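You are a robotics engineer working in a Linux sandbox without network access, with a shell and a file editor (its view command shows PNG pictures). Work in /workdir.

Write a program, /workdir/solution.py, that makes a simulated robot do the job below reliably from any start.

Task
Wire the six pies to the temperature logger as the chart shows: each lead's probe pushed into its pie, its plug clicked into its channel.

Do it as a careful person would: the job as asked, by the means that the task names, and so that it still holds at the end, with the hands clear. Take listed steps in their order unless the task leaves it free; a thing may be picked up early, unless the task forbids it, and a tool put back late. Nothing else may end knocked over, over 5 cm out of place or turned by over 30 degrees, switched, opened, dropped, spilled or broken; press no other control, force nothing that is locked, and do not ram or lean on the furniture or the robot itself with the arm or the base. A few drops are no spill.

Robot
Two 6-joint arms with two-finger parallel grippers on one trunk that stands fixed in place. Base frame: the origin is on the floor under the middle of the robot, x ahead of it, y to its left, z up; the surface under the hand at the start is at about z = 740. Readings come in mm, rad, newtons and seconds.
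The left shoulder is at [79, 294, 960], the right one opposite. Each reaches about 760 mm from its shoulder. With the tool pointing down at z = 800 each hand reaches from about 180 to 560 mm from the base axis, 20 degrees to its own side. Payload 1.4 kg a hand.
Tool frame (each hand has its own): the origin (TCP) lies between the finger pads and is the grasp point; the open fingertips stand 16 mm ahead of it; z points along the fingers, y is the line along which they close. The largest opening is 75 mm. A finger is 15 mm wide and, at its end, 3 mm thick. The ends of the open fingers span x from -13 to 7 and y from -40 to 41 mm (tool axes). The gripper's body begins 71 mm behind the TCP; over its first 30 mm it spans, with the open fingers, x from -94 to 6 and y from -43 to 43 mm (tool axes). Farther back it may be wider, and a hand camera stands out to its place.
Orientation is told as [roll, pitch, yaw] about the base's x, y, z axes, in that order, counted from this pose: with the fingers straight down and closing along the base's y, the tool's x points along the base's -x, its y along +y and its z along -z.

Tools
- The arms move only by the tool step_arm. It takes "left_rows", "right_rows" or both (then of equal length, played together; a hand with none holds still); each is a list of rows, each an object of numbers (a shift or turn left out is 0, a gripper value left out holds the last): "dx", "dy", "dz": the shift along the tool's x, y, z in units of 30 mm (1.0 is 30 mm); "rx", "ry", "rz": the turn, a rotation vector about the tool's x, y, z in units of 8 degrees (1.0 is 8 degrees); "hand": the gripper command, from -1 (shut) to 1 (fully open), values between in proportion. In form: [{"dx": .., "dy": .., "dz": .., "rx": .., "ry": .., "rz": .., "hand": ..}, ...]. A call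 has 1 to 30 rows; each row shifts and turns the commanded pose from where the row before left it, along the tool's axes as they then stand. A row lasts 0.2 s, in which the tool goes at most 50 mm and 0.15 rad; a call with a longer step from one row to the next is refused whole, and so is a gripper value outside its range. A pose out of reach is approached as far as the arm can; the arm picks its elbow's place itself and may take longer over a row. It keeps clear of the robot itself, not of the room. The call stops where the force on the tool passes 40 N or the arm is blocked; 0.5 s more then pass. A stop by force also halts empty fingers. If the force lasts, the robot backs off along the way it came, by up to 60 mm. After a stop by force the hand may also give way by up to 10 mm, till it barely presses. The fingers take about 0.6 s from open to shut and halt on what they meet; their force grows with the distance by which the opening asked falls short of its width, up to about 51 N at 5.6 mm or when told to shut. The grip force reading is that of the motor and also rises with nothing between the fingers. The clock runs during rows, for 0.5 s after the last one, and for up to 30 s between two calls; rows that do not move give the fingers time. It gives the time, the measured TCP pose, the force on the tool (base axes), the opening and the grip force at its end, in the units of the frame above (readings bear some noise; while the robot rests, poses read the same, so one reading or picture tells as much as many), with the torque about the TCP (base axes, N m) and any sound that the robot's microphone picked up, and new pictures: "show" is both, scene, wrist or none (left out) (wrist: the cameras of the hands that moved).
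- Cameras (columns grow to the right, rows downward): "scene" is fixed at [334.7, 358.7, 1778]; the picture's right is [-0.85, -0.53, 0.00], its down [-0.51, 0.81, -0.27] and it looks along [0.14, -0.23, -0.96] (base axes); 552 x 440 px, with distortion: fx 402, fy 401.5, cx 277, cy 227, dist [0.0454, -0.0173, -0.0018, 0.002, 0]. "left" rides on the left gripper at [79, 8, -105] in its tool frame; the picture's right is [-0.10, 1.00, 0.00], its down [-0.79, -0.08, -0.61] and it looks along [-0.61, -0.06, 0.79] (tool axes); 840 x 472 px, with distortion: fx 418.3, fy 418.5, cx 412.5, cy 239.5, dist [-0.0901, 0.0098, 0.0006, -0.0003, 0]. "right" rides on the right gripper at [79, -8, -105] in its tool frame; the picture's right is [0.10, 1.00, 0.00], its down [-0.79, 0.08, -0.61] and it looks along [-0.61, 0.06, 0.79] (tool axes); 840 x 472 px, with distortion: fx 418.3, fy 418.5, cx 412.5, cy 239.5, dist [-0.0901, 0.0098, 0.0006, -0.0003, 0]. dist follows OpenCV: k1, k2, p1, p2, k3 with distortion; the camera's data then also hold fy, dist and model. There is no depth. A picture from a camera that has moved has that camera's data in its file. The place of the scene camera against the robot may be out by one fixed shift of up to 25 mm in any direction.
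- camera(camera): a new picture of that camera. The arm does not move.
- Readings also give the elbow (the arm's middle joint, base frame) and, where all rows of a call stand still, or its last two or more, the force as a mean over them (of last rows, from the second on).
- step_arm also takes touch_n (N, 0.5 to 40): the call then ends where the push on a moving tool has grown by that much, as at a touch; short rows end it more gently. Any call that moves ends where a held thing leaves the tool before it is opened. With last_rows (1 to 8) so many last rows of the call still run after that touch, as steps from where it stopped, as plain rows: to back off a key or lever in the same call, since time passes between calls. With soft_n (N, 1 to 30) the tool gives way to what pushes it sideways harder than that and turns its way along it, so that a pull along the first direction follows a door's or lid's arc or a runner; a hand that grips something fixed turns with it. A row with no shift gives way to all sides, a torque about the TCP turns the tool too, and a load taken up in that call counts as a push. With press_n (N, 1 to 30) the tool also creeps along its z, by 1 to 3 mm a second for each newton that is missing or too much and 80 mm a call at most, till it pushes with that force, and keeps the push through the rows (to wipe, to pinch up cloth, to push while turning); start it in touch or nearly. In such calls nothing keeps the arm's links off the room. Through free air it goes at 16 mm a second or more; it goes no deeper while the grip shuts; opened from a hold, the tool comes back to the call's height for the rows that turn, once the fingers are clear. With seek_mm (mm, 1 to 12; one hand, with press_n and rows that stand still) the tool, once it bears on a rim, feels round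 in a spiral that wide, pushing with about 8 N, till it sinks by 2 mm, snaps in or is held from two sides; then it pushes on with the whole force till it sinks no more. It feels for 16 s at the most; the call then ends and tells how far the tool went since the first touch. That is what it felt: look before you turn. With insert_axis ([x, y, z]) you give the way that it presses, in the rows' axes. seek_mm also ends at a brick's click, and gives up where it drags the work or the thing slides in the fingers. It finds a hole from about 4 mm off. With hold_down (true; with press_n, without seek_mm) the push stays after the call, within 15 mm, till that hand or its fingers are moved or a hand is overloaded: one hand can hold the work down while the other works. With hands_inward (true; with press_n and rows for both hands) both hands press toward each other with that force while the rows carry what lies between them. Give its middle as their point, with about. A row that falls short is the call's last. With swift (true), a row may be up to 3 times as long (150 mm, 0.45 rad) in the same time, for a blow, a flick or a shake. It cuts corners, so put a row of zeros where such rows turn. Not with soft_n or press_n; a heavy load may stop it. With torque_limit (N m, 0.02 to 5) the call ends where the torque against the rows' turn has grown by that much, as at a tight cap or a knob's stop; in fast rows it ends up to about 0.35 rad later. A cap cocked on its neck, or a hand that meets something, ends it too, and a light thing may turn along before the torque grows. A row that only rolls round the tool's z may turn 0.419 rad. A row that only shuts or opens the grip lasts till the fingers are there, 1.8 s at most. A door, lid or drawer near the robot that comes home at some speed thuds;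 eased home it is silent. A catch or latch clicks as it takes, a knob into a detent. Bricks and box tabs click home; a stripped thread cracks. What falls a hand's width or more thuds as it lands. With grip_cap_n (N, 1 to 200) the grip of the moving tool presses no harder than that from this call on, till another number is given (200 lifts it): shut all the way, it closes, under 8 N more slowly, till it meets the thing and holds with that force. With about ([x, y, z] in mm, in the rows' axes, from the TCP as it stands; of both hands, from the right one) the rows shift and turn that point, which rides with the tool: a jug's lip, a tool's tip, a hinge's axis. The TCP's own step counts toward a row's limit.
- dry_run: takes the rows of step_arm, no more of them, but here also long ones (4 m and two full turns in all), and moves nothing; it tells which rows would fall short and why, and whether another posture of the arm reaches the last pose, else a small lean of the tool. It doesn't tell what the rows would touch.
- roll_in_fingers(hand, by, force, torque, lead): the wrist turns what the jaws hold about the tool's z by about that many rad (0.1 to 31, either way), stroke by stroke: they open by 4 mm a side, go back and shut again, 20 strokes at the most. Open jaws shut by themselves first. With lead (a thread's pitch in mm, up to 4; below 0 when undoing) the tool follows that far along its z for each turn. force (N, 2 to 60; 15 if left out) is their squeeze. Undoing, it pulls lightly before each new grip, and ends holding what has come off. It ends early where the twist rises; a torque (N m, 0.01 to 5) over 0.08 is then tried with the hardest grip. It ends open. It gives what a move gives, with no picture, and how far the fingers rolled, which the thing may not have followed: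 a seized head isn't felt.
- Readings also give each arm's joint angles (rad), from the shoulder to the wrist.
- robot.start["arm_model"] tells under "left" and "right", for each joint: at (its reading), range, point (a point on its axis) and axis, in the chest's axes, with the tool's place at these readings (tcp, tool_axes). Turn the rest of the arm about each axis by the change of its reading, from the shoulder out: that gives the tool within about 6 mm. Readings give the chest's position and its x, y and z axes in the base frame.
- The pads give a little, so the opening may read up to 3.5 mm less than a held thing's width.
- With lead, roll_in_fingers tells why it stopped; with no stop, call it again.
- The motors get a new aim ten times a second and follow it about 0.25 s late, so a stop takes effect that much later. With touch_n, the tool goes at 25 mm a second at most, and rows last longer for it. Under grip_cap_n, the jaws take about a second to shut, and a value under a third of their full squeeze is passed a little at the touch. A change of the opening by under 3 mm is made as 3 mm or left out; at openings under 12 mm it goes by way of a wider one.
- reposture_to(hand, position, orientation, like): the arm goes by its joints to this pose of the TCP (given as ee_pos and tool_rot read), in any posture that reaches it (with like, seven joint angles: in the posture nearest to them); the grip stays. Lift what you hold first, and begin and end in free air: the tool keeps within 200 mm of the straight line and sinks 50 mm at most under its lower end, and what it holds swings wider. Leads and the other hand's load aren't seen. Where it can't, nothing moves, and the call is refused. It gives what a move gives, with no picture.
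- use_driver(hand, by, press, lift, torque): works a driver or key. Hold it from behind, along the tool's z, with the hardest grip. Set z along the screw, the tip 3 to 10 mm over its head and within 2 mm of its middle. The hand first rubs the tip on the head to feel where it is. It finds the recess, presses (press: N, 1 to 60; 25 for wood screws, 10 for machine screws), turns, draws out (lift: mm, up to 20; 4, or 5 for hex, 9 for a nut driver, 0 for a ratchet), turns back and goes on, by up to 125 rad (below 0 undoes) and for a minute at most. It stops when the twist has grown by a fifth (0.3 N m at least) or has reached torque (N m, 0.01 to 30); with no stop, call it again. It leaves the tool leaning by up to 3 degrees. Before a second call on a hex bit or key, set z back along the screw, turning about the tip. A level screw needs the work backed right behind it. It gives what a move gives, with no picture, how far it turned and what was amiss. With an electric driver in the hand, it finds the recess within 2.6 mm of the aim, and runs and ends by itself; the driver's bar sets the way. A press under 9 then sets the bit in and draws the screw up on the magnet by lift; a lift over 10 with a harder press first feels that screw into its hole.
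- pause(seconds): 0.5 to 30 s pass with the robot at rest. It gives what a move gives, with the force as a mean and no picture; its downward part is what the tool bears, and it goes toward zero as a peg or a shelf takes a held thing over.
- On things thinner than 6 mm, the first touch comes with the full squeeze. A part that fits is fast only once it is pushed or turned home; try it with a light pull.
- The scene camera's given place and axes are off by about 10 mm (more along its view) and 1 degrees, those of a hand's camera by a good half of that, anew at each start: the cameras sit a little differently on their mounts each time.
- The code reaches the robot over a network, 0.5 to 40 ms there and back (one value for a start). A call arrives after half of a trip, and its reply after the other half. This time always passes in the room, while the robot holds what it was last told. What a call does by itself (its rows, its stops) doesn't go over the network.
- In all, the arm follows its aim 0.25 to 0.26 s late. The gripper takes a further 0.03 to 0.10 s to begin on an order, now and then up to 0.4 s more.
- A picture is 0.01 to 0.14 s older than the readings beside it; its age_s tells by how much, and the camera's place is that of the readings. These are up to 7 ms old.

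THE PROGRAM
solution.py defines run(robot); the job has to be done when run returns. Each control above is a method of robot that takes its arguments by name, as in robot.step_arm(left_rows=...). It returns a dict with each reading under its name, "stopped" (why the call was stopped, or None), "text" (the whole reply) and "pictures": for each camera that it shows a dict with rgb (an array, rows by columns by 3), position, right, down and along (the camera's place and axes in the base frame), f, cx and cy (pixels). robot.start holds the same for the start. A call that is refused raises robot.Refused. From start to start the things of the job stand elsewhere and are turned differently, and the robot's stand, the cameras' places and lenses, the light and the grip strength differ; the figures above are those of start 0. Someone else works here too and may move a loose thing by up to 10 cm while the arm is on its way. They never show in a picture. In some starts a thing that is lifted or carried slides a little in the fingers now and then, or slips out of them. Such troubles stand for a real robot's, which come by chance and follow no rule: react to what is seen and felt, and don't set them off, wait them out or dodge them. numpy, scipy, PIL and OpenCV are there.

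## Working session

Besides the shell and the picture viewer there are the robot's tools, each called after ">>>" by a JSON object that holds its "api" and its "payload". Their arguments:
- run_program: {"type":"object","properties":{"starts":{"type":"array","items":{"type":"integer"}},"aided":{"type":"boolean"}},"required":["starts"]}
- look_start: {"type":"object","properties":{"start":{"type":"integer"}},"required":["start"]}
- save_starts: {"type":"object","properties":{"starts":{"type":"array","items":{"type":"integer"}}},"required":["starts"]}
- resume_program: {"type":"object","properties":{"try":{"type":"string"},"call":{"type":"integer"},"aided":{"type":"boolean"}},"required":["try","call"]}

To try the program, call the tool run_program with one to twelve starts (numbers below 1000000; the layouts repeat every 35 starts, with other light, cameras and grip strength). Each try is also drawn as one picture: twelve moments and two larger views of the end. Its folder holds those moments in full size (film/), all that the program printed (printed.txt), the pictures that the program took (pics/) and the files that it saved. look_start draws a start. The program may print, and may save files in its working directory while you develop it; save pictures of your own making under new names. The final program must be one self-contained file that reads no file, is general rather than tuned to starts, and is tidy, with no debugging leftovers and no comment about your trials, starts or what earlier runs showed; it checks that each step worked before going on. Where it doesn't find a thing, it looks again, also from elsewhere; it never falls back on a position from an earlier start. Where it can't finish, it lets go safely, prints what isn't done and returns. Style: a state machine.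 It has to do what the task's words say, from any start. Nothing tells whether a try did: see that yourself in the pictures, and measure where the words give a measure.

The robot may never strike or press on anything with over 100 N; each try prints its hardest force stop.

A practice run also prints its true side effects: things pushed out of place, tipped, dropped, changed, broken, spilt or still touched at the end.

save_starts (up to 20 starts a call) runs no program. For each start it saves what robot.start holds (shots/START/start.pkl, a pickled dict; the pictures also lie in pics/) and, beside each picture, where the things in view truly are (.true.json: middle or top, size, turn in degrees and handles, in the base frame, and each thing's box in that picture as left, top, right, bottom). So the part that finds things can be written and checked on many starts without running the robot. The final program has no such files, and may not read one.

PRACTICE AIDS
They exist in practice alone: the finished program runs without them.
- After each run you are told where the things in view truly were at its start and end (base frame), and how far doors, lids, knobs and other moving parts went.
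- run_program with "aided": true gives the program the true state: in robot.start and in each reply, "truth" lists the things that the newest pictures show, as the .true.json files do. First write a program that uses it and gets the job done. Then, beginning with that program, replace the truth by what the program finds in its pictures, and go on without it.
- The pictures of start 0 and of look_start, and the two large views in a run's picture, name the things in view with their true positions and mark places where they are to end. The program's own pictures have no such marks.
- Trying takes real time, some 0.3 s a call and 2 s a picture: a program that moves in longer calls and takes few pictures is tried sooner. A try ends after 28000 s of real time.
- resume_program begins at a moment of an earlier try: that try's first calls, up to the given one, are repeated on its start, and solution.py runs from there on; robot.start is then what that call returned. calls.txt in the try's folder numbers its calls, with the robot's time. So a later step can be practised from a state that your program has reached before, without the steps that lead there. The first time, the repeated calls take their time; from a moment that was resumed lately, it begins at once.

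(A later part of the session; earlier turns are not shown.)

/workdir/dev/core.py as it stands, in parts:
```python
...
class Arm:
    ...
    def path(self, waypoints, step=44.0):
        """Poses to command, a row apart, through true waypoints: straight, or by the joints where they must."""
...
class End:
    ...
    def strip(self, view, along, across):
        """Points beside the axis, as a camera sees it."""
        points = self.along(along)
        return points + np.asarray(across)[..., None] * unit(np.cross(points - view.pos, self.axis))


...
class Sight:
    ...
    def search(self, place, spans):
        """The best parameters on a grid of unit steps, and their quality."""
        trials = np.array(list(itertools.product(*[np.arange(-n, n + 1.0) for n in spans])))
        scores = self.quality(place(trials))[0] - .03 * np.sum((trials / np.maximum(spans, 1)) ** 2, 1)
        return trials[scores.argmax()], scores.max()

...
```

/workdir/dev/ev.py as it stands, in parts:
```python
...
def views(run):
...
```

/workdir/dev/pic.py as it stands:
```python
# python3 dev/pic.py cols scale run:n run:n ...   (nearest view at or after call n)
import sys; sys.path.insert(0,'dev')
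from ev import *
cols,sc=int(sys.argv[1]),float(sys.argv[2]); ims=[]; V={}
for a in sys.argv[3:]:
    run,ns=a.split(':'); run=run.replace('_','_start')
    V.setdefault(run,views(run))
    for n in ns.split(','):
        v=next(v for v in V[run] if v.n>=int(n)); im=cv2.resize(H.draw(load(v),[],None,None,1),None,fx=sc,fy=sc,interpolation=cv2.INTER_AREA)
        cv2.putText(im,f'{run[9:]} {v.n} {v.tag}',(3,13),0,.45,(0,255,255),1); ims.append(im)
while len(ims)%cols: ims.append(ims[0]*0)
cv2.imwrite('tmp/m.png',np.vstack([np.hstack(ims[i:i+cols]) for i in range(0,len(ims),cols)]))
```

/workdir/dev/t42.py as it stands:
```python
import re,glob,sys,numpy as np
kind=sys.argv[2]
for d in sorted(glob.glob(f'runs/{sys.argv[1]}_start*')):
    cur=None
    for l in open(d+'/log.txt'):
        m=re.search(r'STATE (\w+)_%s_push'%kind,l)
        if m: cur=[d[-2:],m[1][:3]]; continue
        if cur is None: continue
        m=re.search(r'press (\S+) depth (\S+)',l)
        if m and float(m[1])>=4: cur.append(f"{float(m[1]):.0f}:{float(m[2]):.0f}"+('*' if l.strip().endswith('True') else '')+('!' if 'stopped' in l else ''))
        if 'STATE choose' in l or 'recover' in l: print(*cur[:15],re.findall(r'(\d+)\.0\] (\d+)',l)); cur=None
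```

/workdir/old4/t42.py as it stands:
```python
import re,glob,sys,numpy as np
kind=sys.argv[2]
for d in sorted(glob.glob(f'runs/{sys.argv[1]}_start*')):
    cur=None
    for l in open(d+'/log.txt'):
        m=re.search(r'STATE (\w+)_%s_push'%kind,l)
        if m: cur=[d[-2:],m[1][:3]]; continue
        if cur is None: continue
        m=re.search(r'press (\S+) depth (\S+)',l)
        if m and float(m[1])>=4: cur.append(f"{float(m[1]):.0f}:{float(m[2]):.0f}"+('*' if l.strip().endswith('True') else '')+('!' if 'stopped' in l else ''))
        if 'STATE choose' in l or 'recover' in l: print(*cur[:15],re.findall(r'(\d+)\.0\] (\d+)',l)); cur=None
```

```bash
cd /workdir; python3 dev/t42.py 040 probe | awk '{print}' | cut -c1-110; cat dev/build.py
```

```text
55 bla 8:19 12:23 16:36* 20:38* 8:34* 4:34* [('798', '1')]
55 whi 8:18 12:19 16:32* 20:34* 8:32* 4:31* [('798', '0')]
55 pur 8:28 12:34* 16:35* 4:33* [('846', '89')]
55 gre 8:9 12:10 16:11 20:14 24:24 28:38* 28:42* 14:34* 4:32* [('798', '1')]
55 blu 8:20 12:27 16:34* 20:36* 8:33* 4:32* [('798', '0')]
55 red 8:19 12:28 16:32* 20:36* 8:32* 4:31* [('798', '0')]
59 bla 8:16 12:21 16:32 20:37* 24:42* 10:34* 4:32* [('798', '0')]
59 whi 8:16 12:18 16:21 20:31 24:38* 24:39* 12:33* 4:31* [('798', '0')]
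59 pur 8:14 12:21 16:33* 20:36* 8:32* 4:31* [('903', '23')]
59 gre 8:17 12:19 16:29 20:36* 24:40* 10:34* 4:32* [('798', '0')]
59 blu 8:5 12:6 16:7 20:12 24:15 28:66! [('820', '1')]
59 blu 8:14 12:21 16:28 20:38* 24:43* 10:36* 4:34* [('798', '0')]
59 red 8:9 12:10 16:11 20:13 24:16 28:27 32:35* 32:32* 4:31* [('798', '0')]
61 bla 8:18 12:21 16:35* 20:39* 8:33* 4:31* [('798', '0')]
61 whi 8:18 12:23 16:33* 20:36* 8:32* 4:31* [('798', '0')]
61 pur 8:17 12:20 16:32* 20:34* 8:31* 4:30* [('902', '22')]
61 gre 8:18 12:28 16:30*! 4:30* [('798', '0')]
61 blu 8:15 12:22 16:32* 20:34* 8:31* 4:30* [('798', '0')]
61 red 8:18 12:20 16:30* 20:32* 8:31* 4:30* [('798', '0')]
65 bla 8:19 12:27 16:35* 20:38* 8:34* 4:33* [('798', '0')]
65 whi 8:18 12:30 16:34* 20:36* 8:32* 4:31* [('798', '0')]
65 pur 8:25 12:33* 16:34* 4:32* [('826', '91')]
65 gre 8:18 12:23 16:31* 20:36* 8:31* 4:30* [('798', '0')]
65 blu 8:17 12:22 16:32* 20:34* 8:32* 4:31* [('798', '0')]
65 red 8:17 12:21 16:31* 20:33* 8:31* 4:30* [('798', '0')]
67 bla 8:22 12:35* 16:38* 4:33* [('798', '0')]
67 whi 8:20 12:24 16:36* 20:40* 8:34* 4:33* [('798', '1')]
67 pur 8:19 12:22 16:31 20:41* 24:46* 10:37* 4:34* [('825', '2')]
67 gre 8:18 12:21 16:30 20:35* 24:41* 10:33* 4:31* [('798', '0')]
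67 blu 8:18 12:20 16:31 20:36* 24:42* 10:34* 4:32* [('801', '1')]
67 red 8:15 12:18 16:22 20:33* 24:39* 10:32* 4:31* [('798', '0')]
68 bla 8:20 12:27 16:35* 20:38* 8:35* 4:33* [('798', '0')]
68 whi 8:22 12:33* 16:35* 4:33* [('798', '0')]
68 pur 8:14 12:20 16:29 20:36* 24:41* 10:35* 4:33* [('833', '91')]
68 gre 8:18 12:20 16:30 20:34* 24:38* 10:32* 4:31* [('798', '0')]
68 blu 8:11 12:12 16:18 20:30 24:38* 24:40* 12:33* 4:32* [('798', '0')]
68 red 8:12 12:17 16:23 20:31* 24:37* 10:31* 4:31* [('798', '0')]
74 bla 8:19 12:28 16:33* 20:34* 8:32* 4:31* [('798', '0')]
74 whi 8:16 12:19 16:25 20:32* 24:37* 10:31* 4:31* [('798', '0')]
74 pur 8:17 12:22 16:32* 20:35* 8:31* 4:30* [('798', '0')]
74 gre 8:19 12:25 16:34* 20:36* 8:33* 4:32* [('798', '0')]
74 blu 8:14 12:18 16:22 20:33 24:39* 24:42* 12:35* 4:32* [('798', '0')]
74 red 8:14 12:20 16:28 20:34* 24:40* 10:34* 4:32* [('798', '0')]
77 bla 8:11 12:12 16:14 20:18 24:33 28:41* 28:34*! 4:34* [('798', '1')]
77 whi 8:12 12:16 16:21 20:30 24:32* 24:35* 12:32* 4:31* [('798', '0')]
77 pur 8:14 12:15 16:20 20:27 24:37* 24:40* 12:34* 4:33* [('798', '0')]
77 gre 8:17 12:18 16:22 20:35* 24:37* 10:33* 4:32* [('798', '0')]
77 red 8:17 12:20 16:29 20:34* 24:38* 10:32* 4:31* [('798', '1')]
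77 blu 8:16 12:18 16:25 20:33* 24:38* 10:32* 4:31* [('798', '0')]
83 bla 8:20 12:29 16:34* 20:37* 8:34* 4:32* [('798', '0')]
83 whi 8:14 12:20 16:30 20:35* 24:40* 10:34* 4:33* [('798', '0')]
83 pur 8:19 12:24 16:34* 20:37* 8:33* 4:32* [('798', '0')]
83 gre 8:18 12:21 16:30 20:35* 24:38* 10:33* 4:32* [('798', '0')]
83 blu 8:12 12:16 16:21 20:32 24:40* 24:41* 12:34* 4:32* [('798', '0')]
83 red 8:13 12:18 16:25 20:33* 24:38* 10:33* 4:32* [('798', '1')]
86 bla 8:14 12:21 16:34* 20:36* 8:33* 4:33* [('798', '0')]
86 whi 8:18 12:21 16:32* 20:35* 8:32* 4:32* [('798', '1')]
86 pur 8:21 12:32* 16:33* 4:32* [('798', '0')]
86 gre 8:22 12:31 16:36* 20:39* 8:34* 4:33* [('798', '0')]
86 blu 8:14 12:16 16:23 20:34 24:42* 24:45* 12:37* 4:33* [('798', '1')]
86 red 8:16 12:17 16:25 20:36* 24:41* 10:33* 4:31* [('798', '0')]
87 bla 8:24 12:33* 16:34* 4:32* [('798', '0')]
87 whi 8:13 12:20 16:32 20:34* 24:39* 10:33* 4:33* [('798', '0')]
87 pur 8:19 12:24 16:33* 20:34* 8:32* 4:32* []
87 gre 8:20 12:28 16:34* 20:37* 8:32* 4:31* [('798', '0')]
87 blu 8:17 12:20 16:25 20:35* 24:41* 10:33* 4:30* [('798', '0')]
87 red 8:17 12:20 16:29 20:35* 24:40* 10:33* 4:32* [('798', '0')]
89 bla 8:24 12:35* 16:37* 4:34* [('798', '0')]
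89 whi 8:18 12:33* 16:34* 4:32* [('798', '0')]
89 pur 8:21 12:28 16:36* 20:39* 8:34* 4:33* [('798', '0')]
89 gre 8:12 12:17 16:26 20:34* 24:39* 10:33* 4:31* [('798', '0')]
89 blu 8:11 12:12 16:13 20:23 24:37* 24:41* 12:34* 4:33* [('798', '1')]
89 red 8:15 12:20 16:26 20:33* 24:38* 10:33* 4:31* [('798', '1')]
import glob,sys
src=''.join(open(f).read() for f in sorted(glob.glob('/workdir/dev/p[0-9]*.py')))
open('/workdir/dev/core.py','w').write(src)
clean=''.join(l for l in src.splitlines(True) if not l.rstrip().endswith('# dev'))
open('/workdir/dev/clean.py','w').write(clean)
compile(clean,'clean','exec')
if 'final' in sys.argv: open('/workdir/solution.py','w').write(clean)
```

```bash
cd /workdir; ls runs/040_start467; grep -n "blue_probe_push" -A16 runs/040_start467/log.txt | cut -c1-170; python3 - <<'E'
import sys; sys.path.insert(0,'dev')
from ev import *
V=views('040_start467')
last=None
for v in V:
    if v.truth:
        for t in v.truth:
            if t['name']=='blue probe':
                s=(t['centre'],t.get('tilt'))
                if s!=last and v.n>600: print(v.n,v.tag,s)
                last=s
E
```

```text
calls.txt
ck
dbg
film
film.png
log.txt
pics
printed.txt
solution.py
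trace.txt
views.pkl
644:[746 678] STATE blue_probe_push cpu35
645-[748 679] press 8 depth 17.5 [-0.5  0.3 -5.2] [ 0.2 -0.8  4.2] None False
646-[750 680] press 12 depth 20.1 [-1.1  0.  -7.8] [ 0.9 -1.1 10.9] None False
647-[752 681] press 16 depth 31.1 [ -2.2   0.2 -19. ] [ 2.3 -0.6 11.6] None False
648-[754 682] press 20 depth 36.2 [ -4.9   1.4 -24.2] [ 0.5 -0.2 18.1] None True
649-[756 683] press 24 depth 42.4 [ -6.2   2.1 -30.5] [-0.8 -0.7 25.6] None True
650-[758 685] press 10.0 depth 34.1 [  0.   -0.9 -21.6] [-2.   0.6 16.6] None True
651-[760 686] press 4 depth 31.7 [  0.8  -0.9 -19.4] [-1.4  0.   3.4] None True
652-[761 687] STATE blue_probe_release cpu35
653-[766 692] STATE choose cpu36 [484.0, 120.0, 801.0] 1
654-[766 692] STATE blue_plug_seek cpu36
655-[768 694] ends blue | plug [399.3 255.8 745.9] -44 q0.78 s1.10 l0.47 f1.00 True
656-[770 696] ends blue | plug [399.1 255.3 745.9] -48 q0.82 s1.22 l0.69 f1.00 True
657-[770 696] STATE blue_plug_approach cpu36 [403.0, 260.0, 748.0] 76
658-[770 696] grasp plan [0. 0.] gap 18 room 0.72 cost 0
659-[773 698] refit [1.5 1.  0. ] -46.8 q0.93 seen1.00
660-[773 698] STATE blue_plug_pick cpu36
692 blue_probe_pick ([358.0, 347.0, 746.0], 89)
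696 blue_probe_lift ([356.0, 342.0, 830.0], 89)
699 blue_probe_swing ([409.0, 236.0, 917.0], 70)
703 blue_probe_swing ([414.0, 230.0, 910.0], 49)
705 blue_probe_swing ([422.0, 223.0, 905.0], 28)
707 blue_probe_swing ([424.0, 221.0, 904.0], 24)
712 blue_probe_swing ([423.0, 221.0, 904.0], 24)
715 blue_probe_hover ([483.0, 119.0, 857.0], 1)
717 blue_probe_hover ([390.0, 69.0, 923.0], 19)
720 blue_probe_hover ([486.0, 120.0, 859.0], 1)
722 blue_probe_enter ([485.0, 119.0, 843.0], 1)
726 blue_probe_enter ([490.0, 118.0, 830.0], 1)
731 blue_probe_enter ([483.0, 121.0, 828.0], 1)
736 blue_probe_enter ([483.0, 121.0, 827.0], 1)
766 blue_probe_release ([484.0, 120.0, 801.0], 1)
987 red_plug_enter ([484.0, 120.0, 801.0], 0)
992 red_plug_enter ([483.0, 120.0, 801.0], 0)
1018 red_plug_release ([484.0, 120.0, 801.0], 0)
```

```bash
cd /workdir; grep -n "white_plug_hover" -A75 runs/040_start455/log.txt | grep -v "nudge\|in hand\|as before\|holes" | cut -c1-230 | head -70
```

```text
261:[336 311] STATE white_plug_hover cpu17
262-[336 311] stance [35.3  0. ] merit 1.00
264-[339 314] STATE white_plug_enter cpu17
271-[345 318] touch 0 miss -7.8 -3.9 seen True depth 2.0 by reading [-7.7 -2.6  2. ] [-6.7 -4.1  5.2]
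272-[345 318] brush False 0.0
276-[350 326] touch 1 miss 11.1 0.0 seen True depth 2.8 by reading [1.6 0.9 4.8] [-0.9 -0.1  1.9]
277-[352 328] stir 4.7 [ 1.   1.2 -1.7] [-5.3 -4.3  4.4]
278-[354 330] sink 10.0 [ 0.3  1.5 10. ]
279-[356 331] caught 3.3 [-0.4  3.5  2.8] [ 1.7 -2.4  3.9]
280-[358 332] caught 7.1 [ 3.8 -2.3  2.5] [-2.   1.6  2.2]
281-[360 333] STATE white_plug_push cpu17
282-[362 334] press 12 depth 13.6 [-1.3 -0.5 -2.9] [-1.9 -2.8 12.4] None False
283-[364 336] press 16 depth 16.4 [-2.1 -1.1 -5.3] [-1.7 -2.4 18.2] None False
284-[366 337] press 20 depth 18.9 [-2.4 -2.2 -7.9] [-5.6 -4.4 22.8] None False
285-[368 338] press 24 depth 28.3 [ -5.3  -4.2 -16.8] [-4.5 -3.5 24.8] None False
286-[370 340] RESYNC right stopped in row 3 (right hand): the arm was blocked; the commanded pose is now the measured one [146.   99.2 187.8] ['t: 339.6', 'stops so far: 1', 'stopped in row 3 (right hand): the arm was blocked; the
287-[370 340] press 28 depth 12.5 [ 2.5 -0.6 -1.8] [-6.3 -4.2 -0.8] stopped in row 3 (right hand): the arm was blocked; the commanded pose is now the measured one False
288-[372 341] press 4 depth 14.2 [ 1.7 -0.1 -2.9] [-2.7 -2.3  6.3] None False
289-[377 345] press 12 depth 16.4 [-1.5 -2.  -3.1] [-3.6 -3.3 15.3] None False
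290-[379 346] press 16 depth 18.0 [-2.7 -3.5 -5.2] [-4.9 -2.1 20.3] None False
291-[381 348] press 20 depth 21.5 [-5.4 -4.1 -8.5] [-3.3 -2.4 24. ] None False
292-[383 349] press 24 depth 28.3 [ -7.5  -5.4 -15.4] [-2.9 -1.8 28.2] None False
293-[385 350] RESYNC right stopped in row 3 (right hand): the arm was blocked; the commanded pose is now the measured one [139.4  92.2 184.8] ['t: 350.4', 'stops so far: 2', 'stopped in row 3 (right hand): the arm was blocked; the
294-[385 350] press 28 depth 13.2 [ 1.6 -2.7 -0.5] [-8.4 -5.5 -1.6] stopped in row 3 (right hand): the arm was blocked; the commanded pose is now the measured one False
295-[387 352] press 4 depth 14.4 [-0.3 -1.  -1.3] [-2.  -1.2  6.6] None False
296-[392 356] press 12 depth 16.4 [-1.5 -0.9 -2.8] [-2.2 -1.3 15.7] None False
297-[394 357] press 16 depth 19.2 [-3.6 -2.4 -5.5] [-2.7 -1.8 21.7] None False
298-[396 358] press 20 depth 21.6 [-4.2 -5.  -8.1] [-3.5 -2.2 24. ] None False
299-[398 359] press 24 depth 28.9 [ -6.2  -6.2 -15.3] [-3.  -2.  27.4] None False
300-[400 361] RESYNC right stopped in row 3 (right hand): the arm was blocked; the commanded pose is now the measured one [133.5  89.7 182.1] ['t: 360.8', 'stops so far: 3', 'stopped in row 3 (right hand): the arm was blocked; the
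301-[400 361] press 28 depth 13.4 [ 0.4 -0.9 -0.2] [-8.2 -4.  -1.6] stopped in row 3 (right hand): the arm was blocked; the commanded pose is now the measured one False
302-[402 362] press 4 depth 14.7 [ 0.7 -1.7 -1.1] [-3.3 -2.3  5.3] None False
303-[405 365] TROUBLE the white plug does not snap in
304-[405 365] STATE white_plug_recover cpu18 [572.0, 53.0, 811.0] 3
307-[411 370] STATE white_plug_release cpu18
308-[413 372] RESYNC right None [ -6.8  -7.5 -18.4] ['t: 372.4', 'stops so far: 3']
309-[416 376] STATE choose cpu18 [572.0, 53.0, 811.0] 1
310-[416 376] STATE purple_plug_seek cpu18
311-[418 378] underneath -344 0.93890494
312-[418 378] underneath -306 1.0
313-[418 378] ends purple | plug [ 429.1 -360.7  745.9] -15 q0.63 s1.06 l0.55 f1.00 True | probe [ 441.4 -324.9  745.9] -15 q0.60 s1.04 l0.23 f1.00 True
314-[420 380] underneath -346 0.9277207
315-[420 380] underneath -309 1.0
316-[420 380] ends purple | plug [ 425.8 -362.   745.9] -15 q0.69 s1.08 l0.55 f1.00 True | probe [ 438.4 -326.8  745.9] -16 q0.61 s0.98 l0.25 f1.00 True
317-[420 380] STATE purple_plug_approach cpu18 [411.0, -367.0, 746.0] 90
318-[420 380] grasp plan [0. 0.] gap 274 room 0.60 cost 0
319-[423 382] level q0.75 pitched 4 q0.71
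320-[423 382] refit [2.3 2.3 0. ] -14.0 q0.75 seen1.00
321-[423 382] STATE purple_plug_pick cpu19
322-[423 382] landing [18.5 18.5] [11. 11.]
323-[425 383] level q0.72 pitched 0 q0.69
324-[425 383] refit [-1.2 -0.1  0. ] -13.2 q0.72 seen1.00
329-[430 387] refit [ 2.9 -0.5 -3.8] -12.1 q0.74 seen1.00
330-[430 387] at table [-1.8  0.7  0.1] table 736.2 lifted 0.0
333-[433 389] refit [-0.2 -1.   0.3] -12.2 q0.75 seen1.00
334-[433 389] at table [-0.3  0.3  0. ] table 736.5 lifted 0.0
335-[434 390] gripped 10.9
336-[435 391] STATE purple_plug_lift cpu19
```

```bash
cd /workdir; python3 dev/pic.py 2 0.9 040_467:731,736,766,987; grep -n "blue_probe_enter" -A32 runs/040_start467/log.txt | grep -v "nudge\|in hand\|as before\|holes" | cut -c1-200 | head -20; cat runs/040_start467/printed.txt | tail -30; grep -n "snap\|heard\|sound" runs/040_start467/trace.txt | cut -c1-260
```

```text
621:[720 652] STATE blue_probe_enter cpu35
629-[726 657] touch 0 miss -5.0 -0.0 seen False depth -0.1 by reading [-5.7 -0.9 -0.1] [-2.2  0.8  1.5]
630-[726 657] brush True -0.1
634-[731 664] touch 1 miss 0.0 0.0 seen False depth 1.3 by reading [ 1.9 -0.4  1.3] [-0.2 -0.7  0.2]
635-[731 664] brush True 1.3
639-[736 671] touch 2 miss 0.0 0.0 seen False depth 2.9 by reading [2.3 1.3 2.9] [-2.1  1.7  0.2]
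640-[738 674] stir 7.5 [ 0.3  1.4 -5. ] [ 3.4 -3.1 -1.4]
641-[740 675] sink 12.5 [ 0.1 -0.2  4. ]
642-[742 676] caught 2.5 [1.2 2.2 0.8] [-1.3 -2.2  1.4]
643-[744 677] caught 5.9 [-0.8 -3.4  0.9] [1.2 2.2 2.5]
644-[746 678] STATE blue_probe_push cpu35
645-[748 679] press 8 depth 17.5 [-0.5  0.3 -5.2] [ 0.2 -0.8  4.2] None False
646-[750 680] press 12 depth 20.1 [-1.1  0.  -7.8] [ 0.9 -1.1 10.9] None False
647-[752 681] press 16 depth 31.1 [ -2.2   0.2 -19. ] [ 2.3 -0.6 11.6] None False
648-[754 682] press 20 depth 36.2 [ -4.9   1.4 -24.2] [ 0.5 -0.2 18.1] None True
649-[756 683] press 24 depth 42.4 [ -6.2   2.1 -30.5] [-0.8 -0.7 25.6] None True
650-[758 685] press 10.0 depth 34.1 [  0.   -0.9 -21.6] [-2.   0.6 16.6] None True
651-[760 686] press 4 depth 31.7 [  0.8  -0.9 -19.4] [-1.4  0.   3.4] None True
652-[761 687] STATE blue_probe_release cpu35
653-[766 692] STATE choose cpu36 [484.0, 120.0, 801.0] 1
all six pies are wired
129:129 117.4 step_arm {'right_rows': 3} [468.9, 48.2, 841.0] F[-0.1, -0.2, 5.5] w10.2 g60.5 heard: snap
205:205 188.6 step_arm {'right_rows': 3} [575.1, 88.0, 831.5] F[-2.8, -1.6, 21.1] w10.2 g59.6 heard: snap
279:279 256.4 step_arm {'right_rows': 3} [384.6, -33.0, 840.2] F[2.0, 2.4, 11.7] w10.2 g59.9 heard: snap stops so far: 1
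353:353 325.4 step_arm {'right_rows': 4} [579.3, 18.0, 840.7] F[0.8, 1.0, 8.8] w10.2 g59.7 heard: snap stops so far: 1
435:435 398.7 step_arm {'right_rows': 3} [570.9, -56.5, 828.2] F[-0.5, -0.2, 23.9] w10.2 g60.0 heard: snap stops so far: 1
515:515 469.8 step_arm {'right_rows': 3} [465.1, -37.0, 834.9] F[1.6, 1.2, 18.7] w10.2 g60.1 heard: snap stops so far: 1
592:592 539.2 step_arm {'left_rows': 4} [591.3, 117.2, 828.1] F[0.2, 0.0, 11.7] w10.2 g59.4 heard: snap stops so far: 1
667:667 605.0 step_arm {'left_rows': 3} [390.8, 38.0, 829.7] F[-0.3, 0.9, 19.0] w10.2 g59.9 heard: snap stops so far: 1
754:754 682.3 step_arm {'left_rows': 3} [474.0, 121.9, 827.9] F[0.5, -0.2, 18.1] w10.2 g60.2 heard: snap stops so far: 1
847:847 763.7 step_arm {'left_rows': 3} [579.0, -30.1, 818.0] F[-2.8, 1.3, 24.0] w10.2 g60.1 heard: snap stops so far: 1
929:929 835.5 step_arm {'left_rows': 3} [395.5, 122.8, 830.8] F[0.5, -2.7, 16.8] w10.2 g60.2 heard: snap stops so far: 1
1006:1006 904.9 step_arm {'left_rows': 3} [582.6, 44.0, 824.7] F[0.7, -0.8, 14.8] w10.2 g59.9 heard: snap stops so far: 1
```

View /workdir/tmp/m.png

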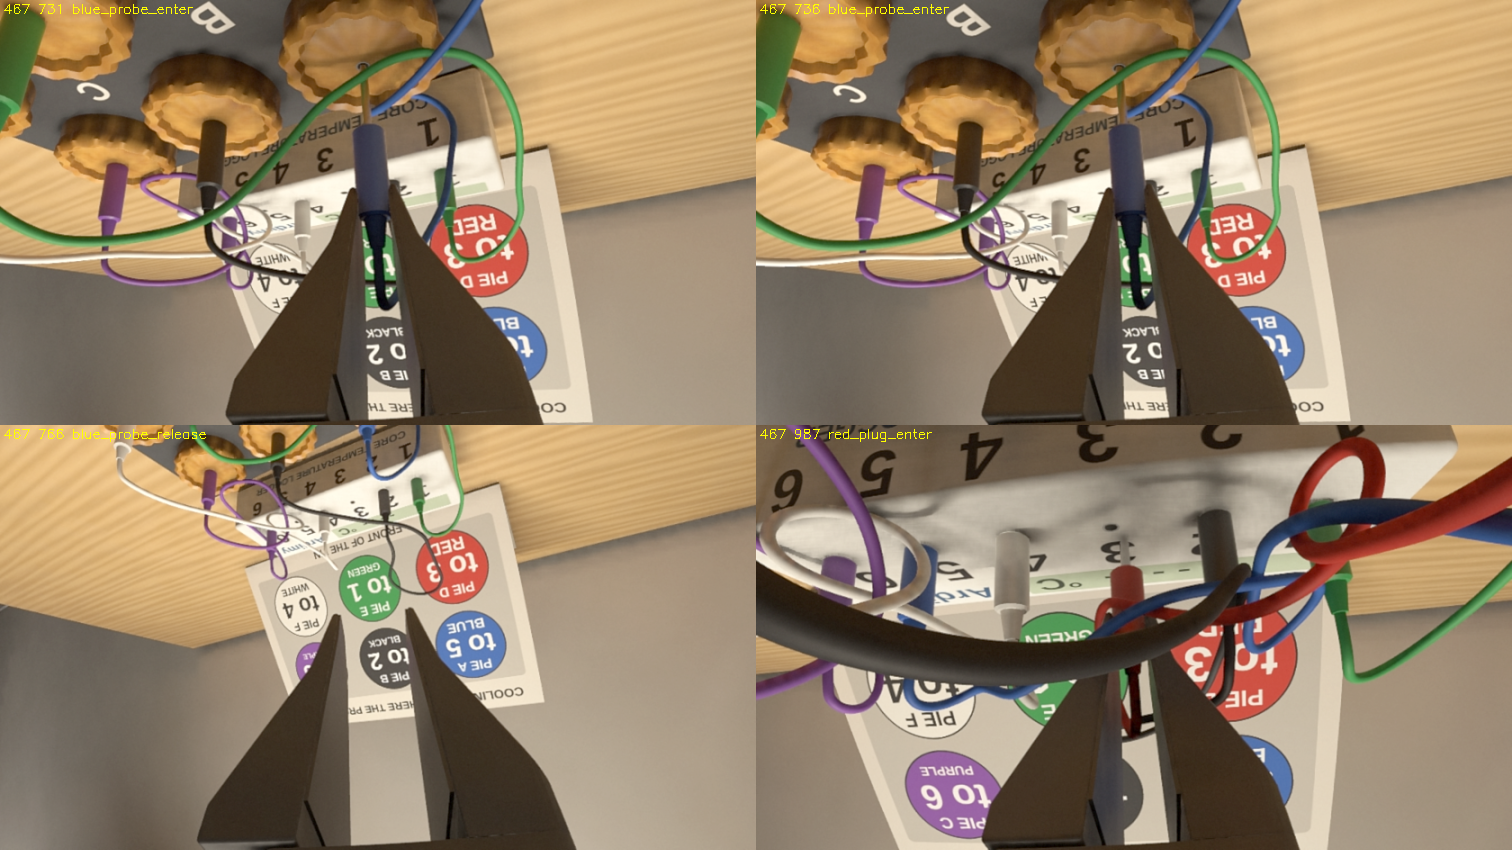

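```bash
cd /workdir; cat > dev/t59.py <<'E'
# plug pushes: stance, swing, snap force, drift
import re,glob,sys,numpy as np
for run in sys.argv[1:]:
  for d in sorted(glob.glob(f'runs/{run}_start*')):
    cur=None; sw=st=None
    for l in open(d+'/log.txt'):
        m=re.search(r'in hand .* swing (\S+) skew (\S+)',l)
        if m and 'STATE' not in l: sw=m[1]
        m=re.search(r'stance \[(.*)\] merit (\S+)',l)
        if m: st=(m[1].split(),m[2])
        m=re.search(r'STATE (\w+)_plug_push',l)
        if m: cur=[d[-3:],m[1][:3],'sw',sw,'st',*st[0],st[1]]; got=False; continue
        if cur is None: continue
        m=re.search(r'press (\S+) depth (\S+) \[(.*?)\] \[(.*?)\]',l)
        if m and not got and (l.strip().endswith('True')): got=True; cur+=[f"snap@{m[1]}",'F',*m[4].split(),'d',*m[3].split()]
        if m and 'stopped' in l: cur.append('BLOCK@'+m[1])
        if 'wrist' in l: cur.append('w'+l.split('wrist')[1].strip().replace(' ','/'))
        if 'STATE choose' in l or 'recover' in l: print(*cur,*re.findall(r'\[(\d+)\.0, (\S+)\.0, (\d+)\.0\] (\d+)',l)); cur=None
E
python3 dev/t59.py 040 | tr -d "'" | cut -c1-150
```

```text
455 bla sw 57.4 st 40.4 0. 0.16 snap@16 F -2.1 -1.4 16.4 d -2.9 -3.4 -10.9 (572, 125, 808, 1)
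455 whi sw 49.6 st 35.3 0. 1.00 BLOCK@28 BLOCK@28 BLOCK@28 (572, 53, 811, 3)
455 pur sw 41.1 st 29.6 0. 1.00 snap@16 F -1.5 -1.6 19.1 d -2.1 -2.1 -9. (572, -19, 807, 1)
455 gre sw 34.3 st -14. 0. 1.00 snap@24 F -1.7 0.5 24.1 d -5. 3.6 -16.9 (552, 161, 807, 1)
455 blu sw 36.9 st 2.6 0. 0.80 snap@24 F -0.2 -0.8 23.2 d -3.8 2.2 -15.9 (566, 18, 807, 1)
455 red sw 35.4 st 8.9 0. 0.85 snap@24 F 2.9 -0.4 19. d -4.6 2.4 -13.3 (559, 89, 807, 1)
459 bla sw 32.4 st 45. 0. 1.00 snap@20 F 0.5 1. 17.5 d -3.2 -2. -13.2 (462, 88, 808, 1)
459 whi sw 24.7 st 38.7 0. 1.00 snap@16 F 1.3 0.9 16.4 d -2. -0.7 -8.4 (470, 17, 807, 1)
459 pur sw 36.9 st 31.4 0. 1.00 snap@20 F -0.4 0.2 19.1 d -4.6 -1.3 -12. (477, -55, 807, 1)
459 gre sw 37.6 st -26.1 0. 1.00 snap@16 F -1.8 -0.1 19. d -2.5 0.3 -9. (436, 118, 807, 1)
459 blu sw 34.3 st -48.9 0. 0.94 snap@16 F -0.9 -1.3 14. d -1.8 2.2 -8.3 (467, -23, 807, 1)
459 red sw 29.5 st -53.2 0. 0.90 snap@32 F -0.1 -2.1 32. d -7.1 3.6 -20.7 (452, 48, 807, 1)
461 bla sw 58.4 st 41.9 0. 0.04 BLOCK@24 snap@20 F -2.8 -2.8 23.1 d -4.9 -4.8 -14.7 BLOCK@24 (580, 182, 807, 1)
461 whi sw 45.5 st 37.1 0. 1.00 snap@16 F -7.3 -5.6 16.1 d -1.6 -4.5 -10.7 (583, 110, 807, 1)
461 pur sw 53.2 st 31.8 0. 1.00 snap@20 F -5.4 -2.4 21.4 d -2.7 -2.6 -12.8
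461 gre sw 38.3 st -9.6 0. 1.00 snap@20 F -3.1 -0.3 20.2 d -3.9 0.8 -9.2 (578, 217, 807, 0)
461 blu sw 46.4 st 16.4 0. 0.70 snap@24 F 0.5 0.7 22.9 d -4. 2.8 -12.8 (584, 73, 807, 1)
461 red sw 28.2 st 3.1 0. 0.90 snap@12 F 1.2 -1.5 14. d -1.1 0.2 -2.5 (581, 145, 807, 0)
465 bla sw 49.8 st 45.5 0. 1.00 snap@16 F 0.7 0.3 15.5 d -3.3 -0.9 -12.1 (532, 183, 807, 2)
465 whi sw 44.6 st 40.8 0. 1.00 snap@16 F 1.2 2.4 17.9 d -3.6 -0.1 -10.1 (533, 110, 807, 1)
465 pur sw 40.5 st 35.4 0. 1.00 snap@16 F -1.6 -0.3 16.9 d -3.8 0.5 -9.8
465 gre sw 31.5 st -10.2 0. 1.00 snap@28 F -2.6 1.1 30.9 d -6.8 -0.1 -19.2 (531, 218, 807, 1)
465 blu sw 33.2 st -5.9 0. 0.87 snap@20 F 0.8 -0.1 20.6 d -3.7 0.9 -12.7 (534, 74, 807, 1)
465 red sw 31.6 st 1.6 0. 0.90 snap@24 F -1.6 2.6 23.3 d -5.4 -0.3 -13.6 (533, 146, 807, 1)
467 bla sw 49.6 st 45.6 0. 0.95 snap@20 F -2.8 -1.6 21.1 d -5.8 -0.8 -18.2 BLOCK@24 (593, 81, 807, 1)
467 whi sw 35.2 st 30.4 0. 1.00 snap@12 F 3.2 1.5 13.8 d -0.8 0.1 -1.5 (588, 9, 807, 0)
467 pur sw 33.8 st 24.3 0. 1.00 snap@24 F -0.5 -0.2 23.9 d -6.5 -0.2 -18.3
467 gre sw 26.8 st -19.5 0. 1.00 snap@12 F 0.2 0. 11.7 d -1. 0. -5.6 (595, 117, 807, 1)
467 blu sw 42.1 st -2.5 0. 0.85 snap@24 F -2.8 1.3 24. d -3.9 1.5 -17.9 (586, -27, 807, 1)
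467 red sw 38.5 st -6.3 0. 0.90 snap@16 F 0.7 -0.8 14.8 d -1.4 0.5 -11.2 (591, 45, 807, 1)
468 bla sw 45.7 st 56.7 0. 0.95 snap@12 F 0.2 -1. 14.6 d -1.1 -1.1 -5.7 (481, 153, 807, 1)
468 whi sw 33.7 st 41.5 0. 1.00 snap@16 F 0. 0.2 14.1 d -2.1 -1.7 -8.9 (484, 81, 807, 0)
468 pur sw 34.0 st 35.5 0. 1.00 snap@16 F -0.6 -0.9 16.7 d -1.4 -1.6 -9.9
468 gre sw 29.8 st -15. 0. 1.00 snap@16 F 0.4 0.4 15.8 d -0.9 -0.1 -7.2 (479, 189, 807, 1)
468 blu sw 27.5 st -60.9 0. 0.85 snap@20 F 0.6 -0.9 19.4 d -1.5 1.3 -9.7 (486, 46, 807, 1)
468 red sw 25.7 st -63.5 0. 0.80 snap@16 F -1.7 1.5 15.4 d -1.6 1.8 -6.9 (483, 117, 807, 0)
474 bla sw 39.6 st 41.3 0. 1.00 snap@20 F -0.3 -0.4 20.4 d -3.9 -2.6 -10.6 (472, 41, 807, 2)
474 whi sw 28.6 st 35. 0. 1.00 snap@16 F -0.4 -0.4 15.3 d -1.6 -0.4 -7.2 (470, -30, 807, 1)
474 pur sw 36.0 st 27.6 0. 1.00 snap@20 F -1.6 -0.2 18. d -3.5 -0.7 -9.2 (469, -102, 807, 1)
474 gre sw 19.6 st -7.1 0. 0.90 snap@12 F -0.4 -0.8 8.2 d -0.4 0.7 -5.4 (466, 77, 807, 1)
474 blu sw 27.1 st -70.8 0. 0.85 snap@20 F -0.1 -0.1 17. d -2.5 2.7 -10.9 (467, -67, 807, 1)
474 red sw 29.0 st -64.5 0. 0.85 snap@16 F 0.2 0.4 13.9 d -2. 2.7 -8.4 (466, 5, 807, 1)
477 bla sw 34.8 st 37.8 0. 1.00 snap@16 F 0.6 -0.6 12.5 d -2.6 -1.1 -7.3 (422, -26, 807, 1)
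477 whi sw 30.6 st 29.8 0. 1.00 snap@20 F -0.1 -1.8 22.6 d -4.8 -0.5 -9.3 (422, -98, 807, 0)
477 pur sw 32.3 st 20.4 0. 1.00 snap@20 F 1.3 0.5 16.1 d -4. -0.7 -9.4 (422, -170, 807, 2)
477 gre sw 28.8 st -38.7 0. 1.00 snap@20 F -2.4 0.9 19. d -2.7 2. -9.6 (422, 10, 807, 1)
477 blu sw 31.7 st -60.2 0. 0.76 snap@24 F -3.5 2.3 25.2 d -4.7 5.1 -18.6 (422, -134, 807, 1)
477 red sw 35.8 st -65. 0. 0.81 snap@28 F -1.3 -0.7 28.6 d -4.9 4.5 -23.6 (422, -62, 807, 2)
483 bla sw 28.3 st 48.3 0. 1.00 snap@20 F 1. -0.5 20.3 d -3.3 -3.5 -12. (458, 117, 807, 1)
483 whi sw 32.9 st 42.6 0. 1.00 snap@20 F -0.7 0.5 17.7 d -3.4 -2. -9.2 (463, 45, 807, 1)
483 pur sw 34.6 st 35.9 0. 1.00 snap@12 F 0.6 -1.3 12.1 d -0.8 -1.1 -5.4 (307, -107, 914, 24)
483 gre sw 25.5 st -8.9 0. 0.95 snap@16 F 1. 0.3 13.1 d -2.7 -0.2 -8. (455, 153, 807, 1)
483 red sw 26.4 st -57.5 0. 0.80 snap@20 F 1.4 -0.3 19.6 d -4.9 1.2 -12.3 (460, 81, 807, 0)
486 bla sw 39.2 st 36.3 0. 0.97 snap@20 F -0.2 -1.4 18.7 d -3.9 -2.3 -11.1 (532, 27, 807, 1)
486 whi sw 39.8 st 30.3 0. 1.00 snap@20 F -0.3 1. 18.2 d -3.1 -2.5 -11.7 (528, -45, 807, 1)
486 pur sw 32.7 st 23.3 0. 1.00 snap@16 F -2.3 -0.8 15.1 d -2.1 -0.7 -7.9
486 gre sw 22.8 st -25.2 0. 0.96 snap@24 F -1.9 0.9 24.7 d -5.5 1.1 -15.7 (533, 62, 807, 0)
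486 blu sw 35.2 st -58.1 0. 0.89 snap@20 F 0.1 0.5 19.4 d -4.6 1.5 -15.1 (525, -81, 807, 0)
486 red sw 31.5 st -2. 0. 0.85 (529, -10, 809, 3)
487 bla sw 46.0 st 50.8 0. 0.95 snap@16 F -0.6 0.1 15.7 d -2.7 -2.2 -8.4 (528, 80, 807, 1)
487 whi sw 28.4 st 35. 0. 1.00 snap@20 F -1.4 -0.8 18.8 d -2.2 -2.6 -9. (530, 8, 807, 0)
487 pur sw 38.0 st 28.4 0. 1.00 snap@24 F -1.5 -2. 24.1 d -4.4 -2.6 -13.2
487 gre sw 40.4 st -19.8 0. 1.00 snap@24 F -0.7 0. 23. d -6.5 0.5 -21.8 (527, 116, 807, 0)
487 blu sw 29.9 st -63.3 0. 0.85 snap@12 F -3.5 2.4 9.2 d -0.8 1. -7.5 (531, -28, 807, 0)
489 bla sw 48.5 st 44.3 0. 0.97 snap@16 F -3.4 -2.7 15.9 d -3. -1.3 -11.9 (539, 162, 807, 0)
489 whi sw 43.0 st 40. 0. 1.00 snap@16 F -0.7 -0.2 15.8 d -3.3 -1. -10.4 (532, 91, 807, 1)
489 pur sw 31.5 st 34.8 0. 1.00 snap@20 F -1.2 0.6 20.6 d -5. -1.6 -14.2 (378, -79, 916, 23)
489 gre sw 33.5 st -12.1 0. 1.00 snap@20 F -0.7 0.2 19.6 d -3.6 0.6 -11. (541, 198, 807, 1)
489 blu sw 33.1 st -7.9 0. 0.90 snap@24 F -0.6 1.1 24.1 d -4.8 0.9 -15.4 (529, 55, 807, 1)
489 red sw 28.3 st 9.7 0. 0.70 snap@12 F -0.3 -0.3 11. d -1.1 -0.5 -5.8 (536, 126, 807, 1)
```

```bash
cd /workdir; grep -n "STATE red_plug" runs/040_start486/log.txt; python3 dev/pic.py 2 0.9 040_455:345,350,406,416
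```

```text
807:[991 893] STATE red_plug_seek cpu36
810:[995 897] STATE red_plug_approach cpu36 [343.0, 254.0, 746.0] 88
813:[998 899] STATE red_plug_pick cpu37
823:[1006 905] STATE red_plug_lift cpu37
825:[1008 907] STATE red_plug_swing cpu37
842:[1024 927] STATE red_plug_hover cpu38
845:[1027 930] STATE red_plug_enter cpu38
861:[1048 949] STATE red_plug_push cpu38
890:[1111 993] STATE red_plug_recover cpu39 [529.0, -10.0, 809.0] 3
894:[1118 999] STATE red_plug_release cpu39
896:[1123 1004] STATE red_plug_inspect cpu39
901:[1129 1013] STATE red_plug_finish cpu39
```

View /workdir/tmp/m.png

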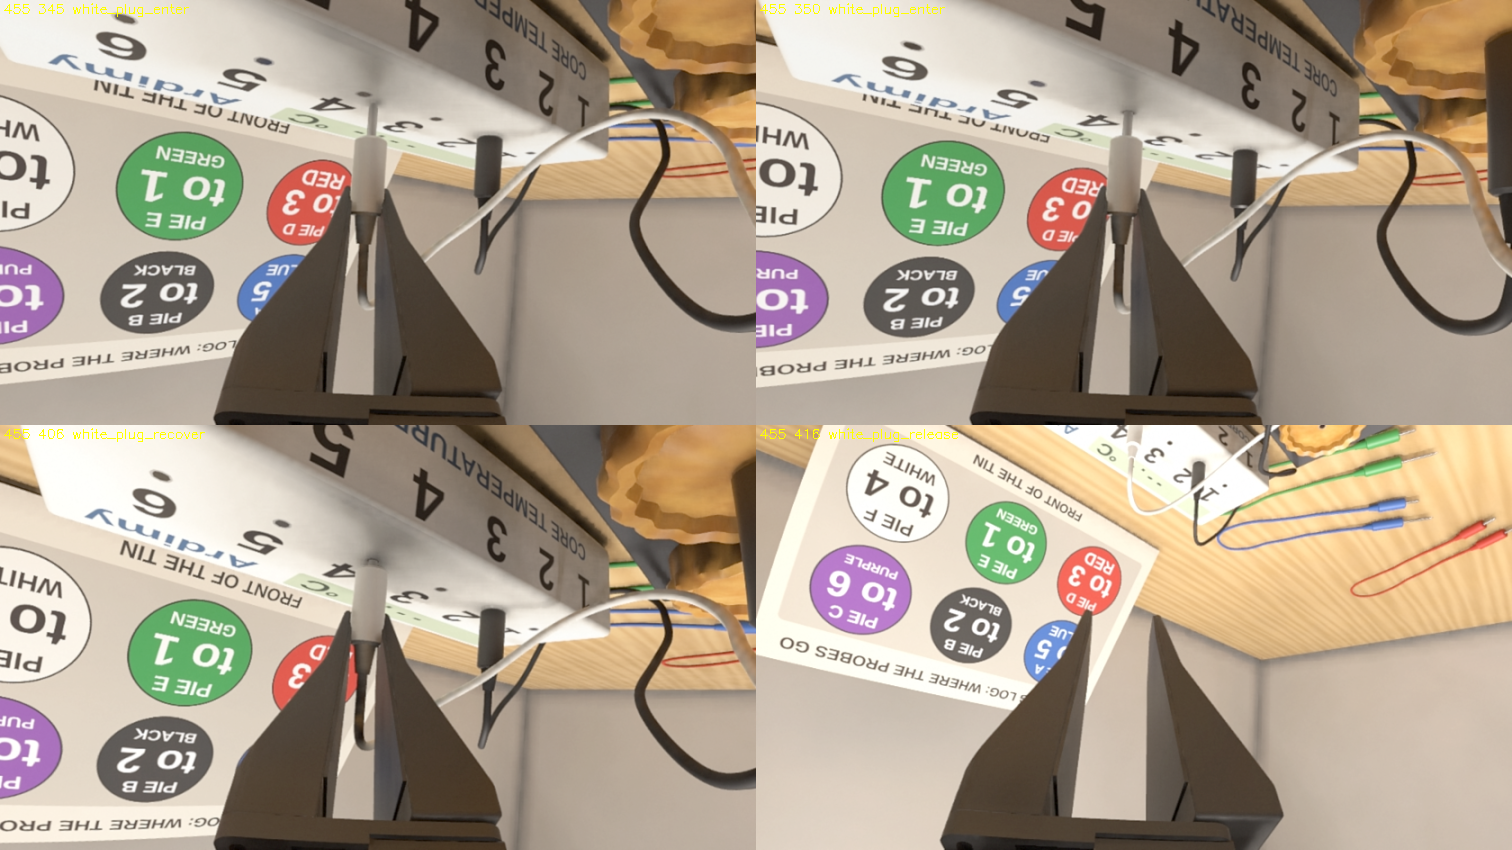

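```bash
cd /workdir; sed -n 842,896p runs/040_start486/log.txt | grep -v "nudge\|in hand\|as before\|holes" | cut -c1-150; python3 dev/pic.py 2 0.9 040_486:1036,1112
```

```text
[1024 927] STATE red_plug_hover cpu38
[1024 927] stance [-2.  0.] merit 0.85
[1027 930] STATE red_plug_enter cpu38
[1029 931] slipped [-0.7 -2.8  1.5]
[1033 934] touch 0 miss -6.3 0.4 seen True depth -1.2 by reading [-4.5  3.1 -1.2] [ 3.8 -3.1  2.9]
[1033 934] brush True 0.0
[1038 942] touch 1 miss -0.0 -0.8 seen True depth 0.8 by reading [ 1.5  1.2 -0.4] [-3.2  3.6  2.4]
[1040 944] stir 3.5 [-0.7 -3.9 -2.8] [ 5.  -4.9  4.2]
[1042 945] sink 10.4 [0.3 0.6 7.6]
[1044 947] caught 5.0 [3.  4.6 3. ] [ 3.  -2.6  0.9]
[1046 948] caught 6.5 [ 1.1 -1.8  3.8] [3.1 2.4 1.7]
[1048 949] STATE red_plug_push cpu38
[1050 950] press 12 depth 12.5 [-1.5 -0.7 -3.5] [ 0.1 -0.1 12.2] None False
[1052 951] press 16 depth 15.0 [-3.1 -0.5 -5.8] [ 0.7 -0.7 16.2] None False
[1054 952] press 20 depth 18.5 [-4.1  0.4 -9.2] [-1.2  0.7 19.7] None False
[1056 954] press 24 depth 21.1 [ -5.3   0.3 -11.9] [-0.7  0.6 24.6] None False
[1058 955] press 28 depth 28.0 [ -6.7   1.6 -19. ] [-2.   2.4 27.5] None False
[1060 956] press 32 depth 30.7 [ -7.8   1.  -21.7] [-3.4  2.4 31.8] None False
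[1062 957] press 36 depth 32.8 [ -8.6   0.7 -23.9] [-2.8  2.2 36.1] None False
[1064 959] press 18.0 depth 20.8 [ -3.1   1.1 -11.2] [-1.1 -0.3 23.1] None False
[1066 960] press 4 depth 12.2 [ 0.4  0.6 -2.6] [ 1.2 -0.8  7.6] None False
[1071 965] press 12 depth 14.7 [-2.3 -1.3 -4.7] [-0.2  0.2 11.8] None False
[1073 966] press 16 depth 17.1 [-3.8 -1.2 -7. ] [-1.5  1.5 15.1] None False
[1075 967] press 20 depth 19.9 [-4.8 -0.9 -9.8] [-0.9  1.6 20.2] None False
[1077 968] press 24 depth 22.7 [ -6.2  -0.4 -12.6] [-1.4  0.5 23.8] None False
[1079 969] press 28 depth 29.3 [ -8.1  -0.1 -19.4] [-0.1 -0.9 28.7] None False
[1081 971] press 32 depth 31.6 [ -9.1  -1.  -21.7] [-2.3  2.4 33. ] None False
[1083 972] press 36 depth 37.2 [ -9.7  -1.4 -27.4] [-0.6 -0.8 36.4] None False
[1085 973] press 18.0 depth 24.3 [ -3.7  -1.2 -13.6] [-5.3  4.2 23.5] None False
[1087 975] press 4 depth 17.7 [-0.3  0.7 -6.5] [-3.8  3.7  6.3] None False
[1092 980] press 12 depth 19.3 [-2.3 -0.8 -4.5] [ 0.4 -0.4 11.8] None False
[1094 981] press 16 depth 21.8 [-3.3 -0.3 -7.1] [ 2.7 -1.8 17.8] None False
[1096 982] press 20 depth 25.3 [ -5.3   0.8 -10.5] [-1.  -1.2 22.3] None False
[1098 983] press 24 depth 28.4 [ -6.6   0.1 -13.8] [-2.6  2.1 24.2] None False
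[1100 984] press 28 depth 34.6 [ -7.9   1.  -20.1] [-2.5  2.4 28. ] None False
[1102 986] press 32 depth 36.3 [ -8.9   0.1 -21.8] [ 0.  -1.1 34.3] None False
[1104 987] press 36 depth 38.5 [ -9.6   0.1 -24.1] [-2.   0.9 37.3] None False
[1106 988] press 18.0 depth 26.1 [ -4.2   0.1 -11.3] [-2.2  1.3 23.5] None False
[1108 990] press 4 depth 17.9 [-0.7  0.  -2.9] [-3.6  2.7  6.9] None False
[1111 993] TROUBLE the red plug does not snap in
[1111 993] STATE red_plug_recover cpu39 [529.0, -10.0, 809.0] 3
[1118 999] in step left [-0.8 -0.5 -2.5]
[1118 999] STATE red_plug_release cpu39
[1123 1004] STATE choose cpu39 [520.0, -11.0, 809.0] 1
[1123 1004] STATE red_plug_inspect cpu39
```

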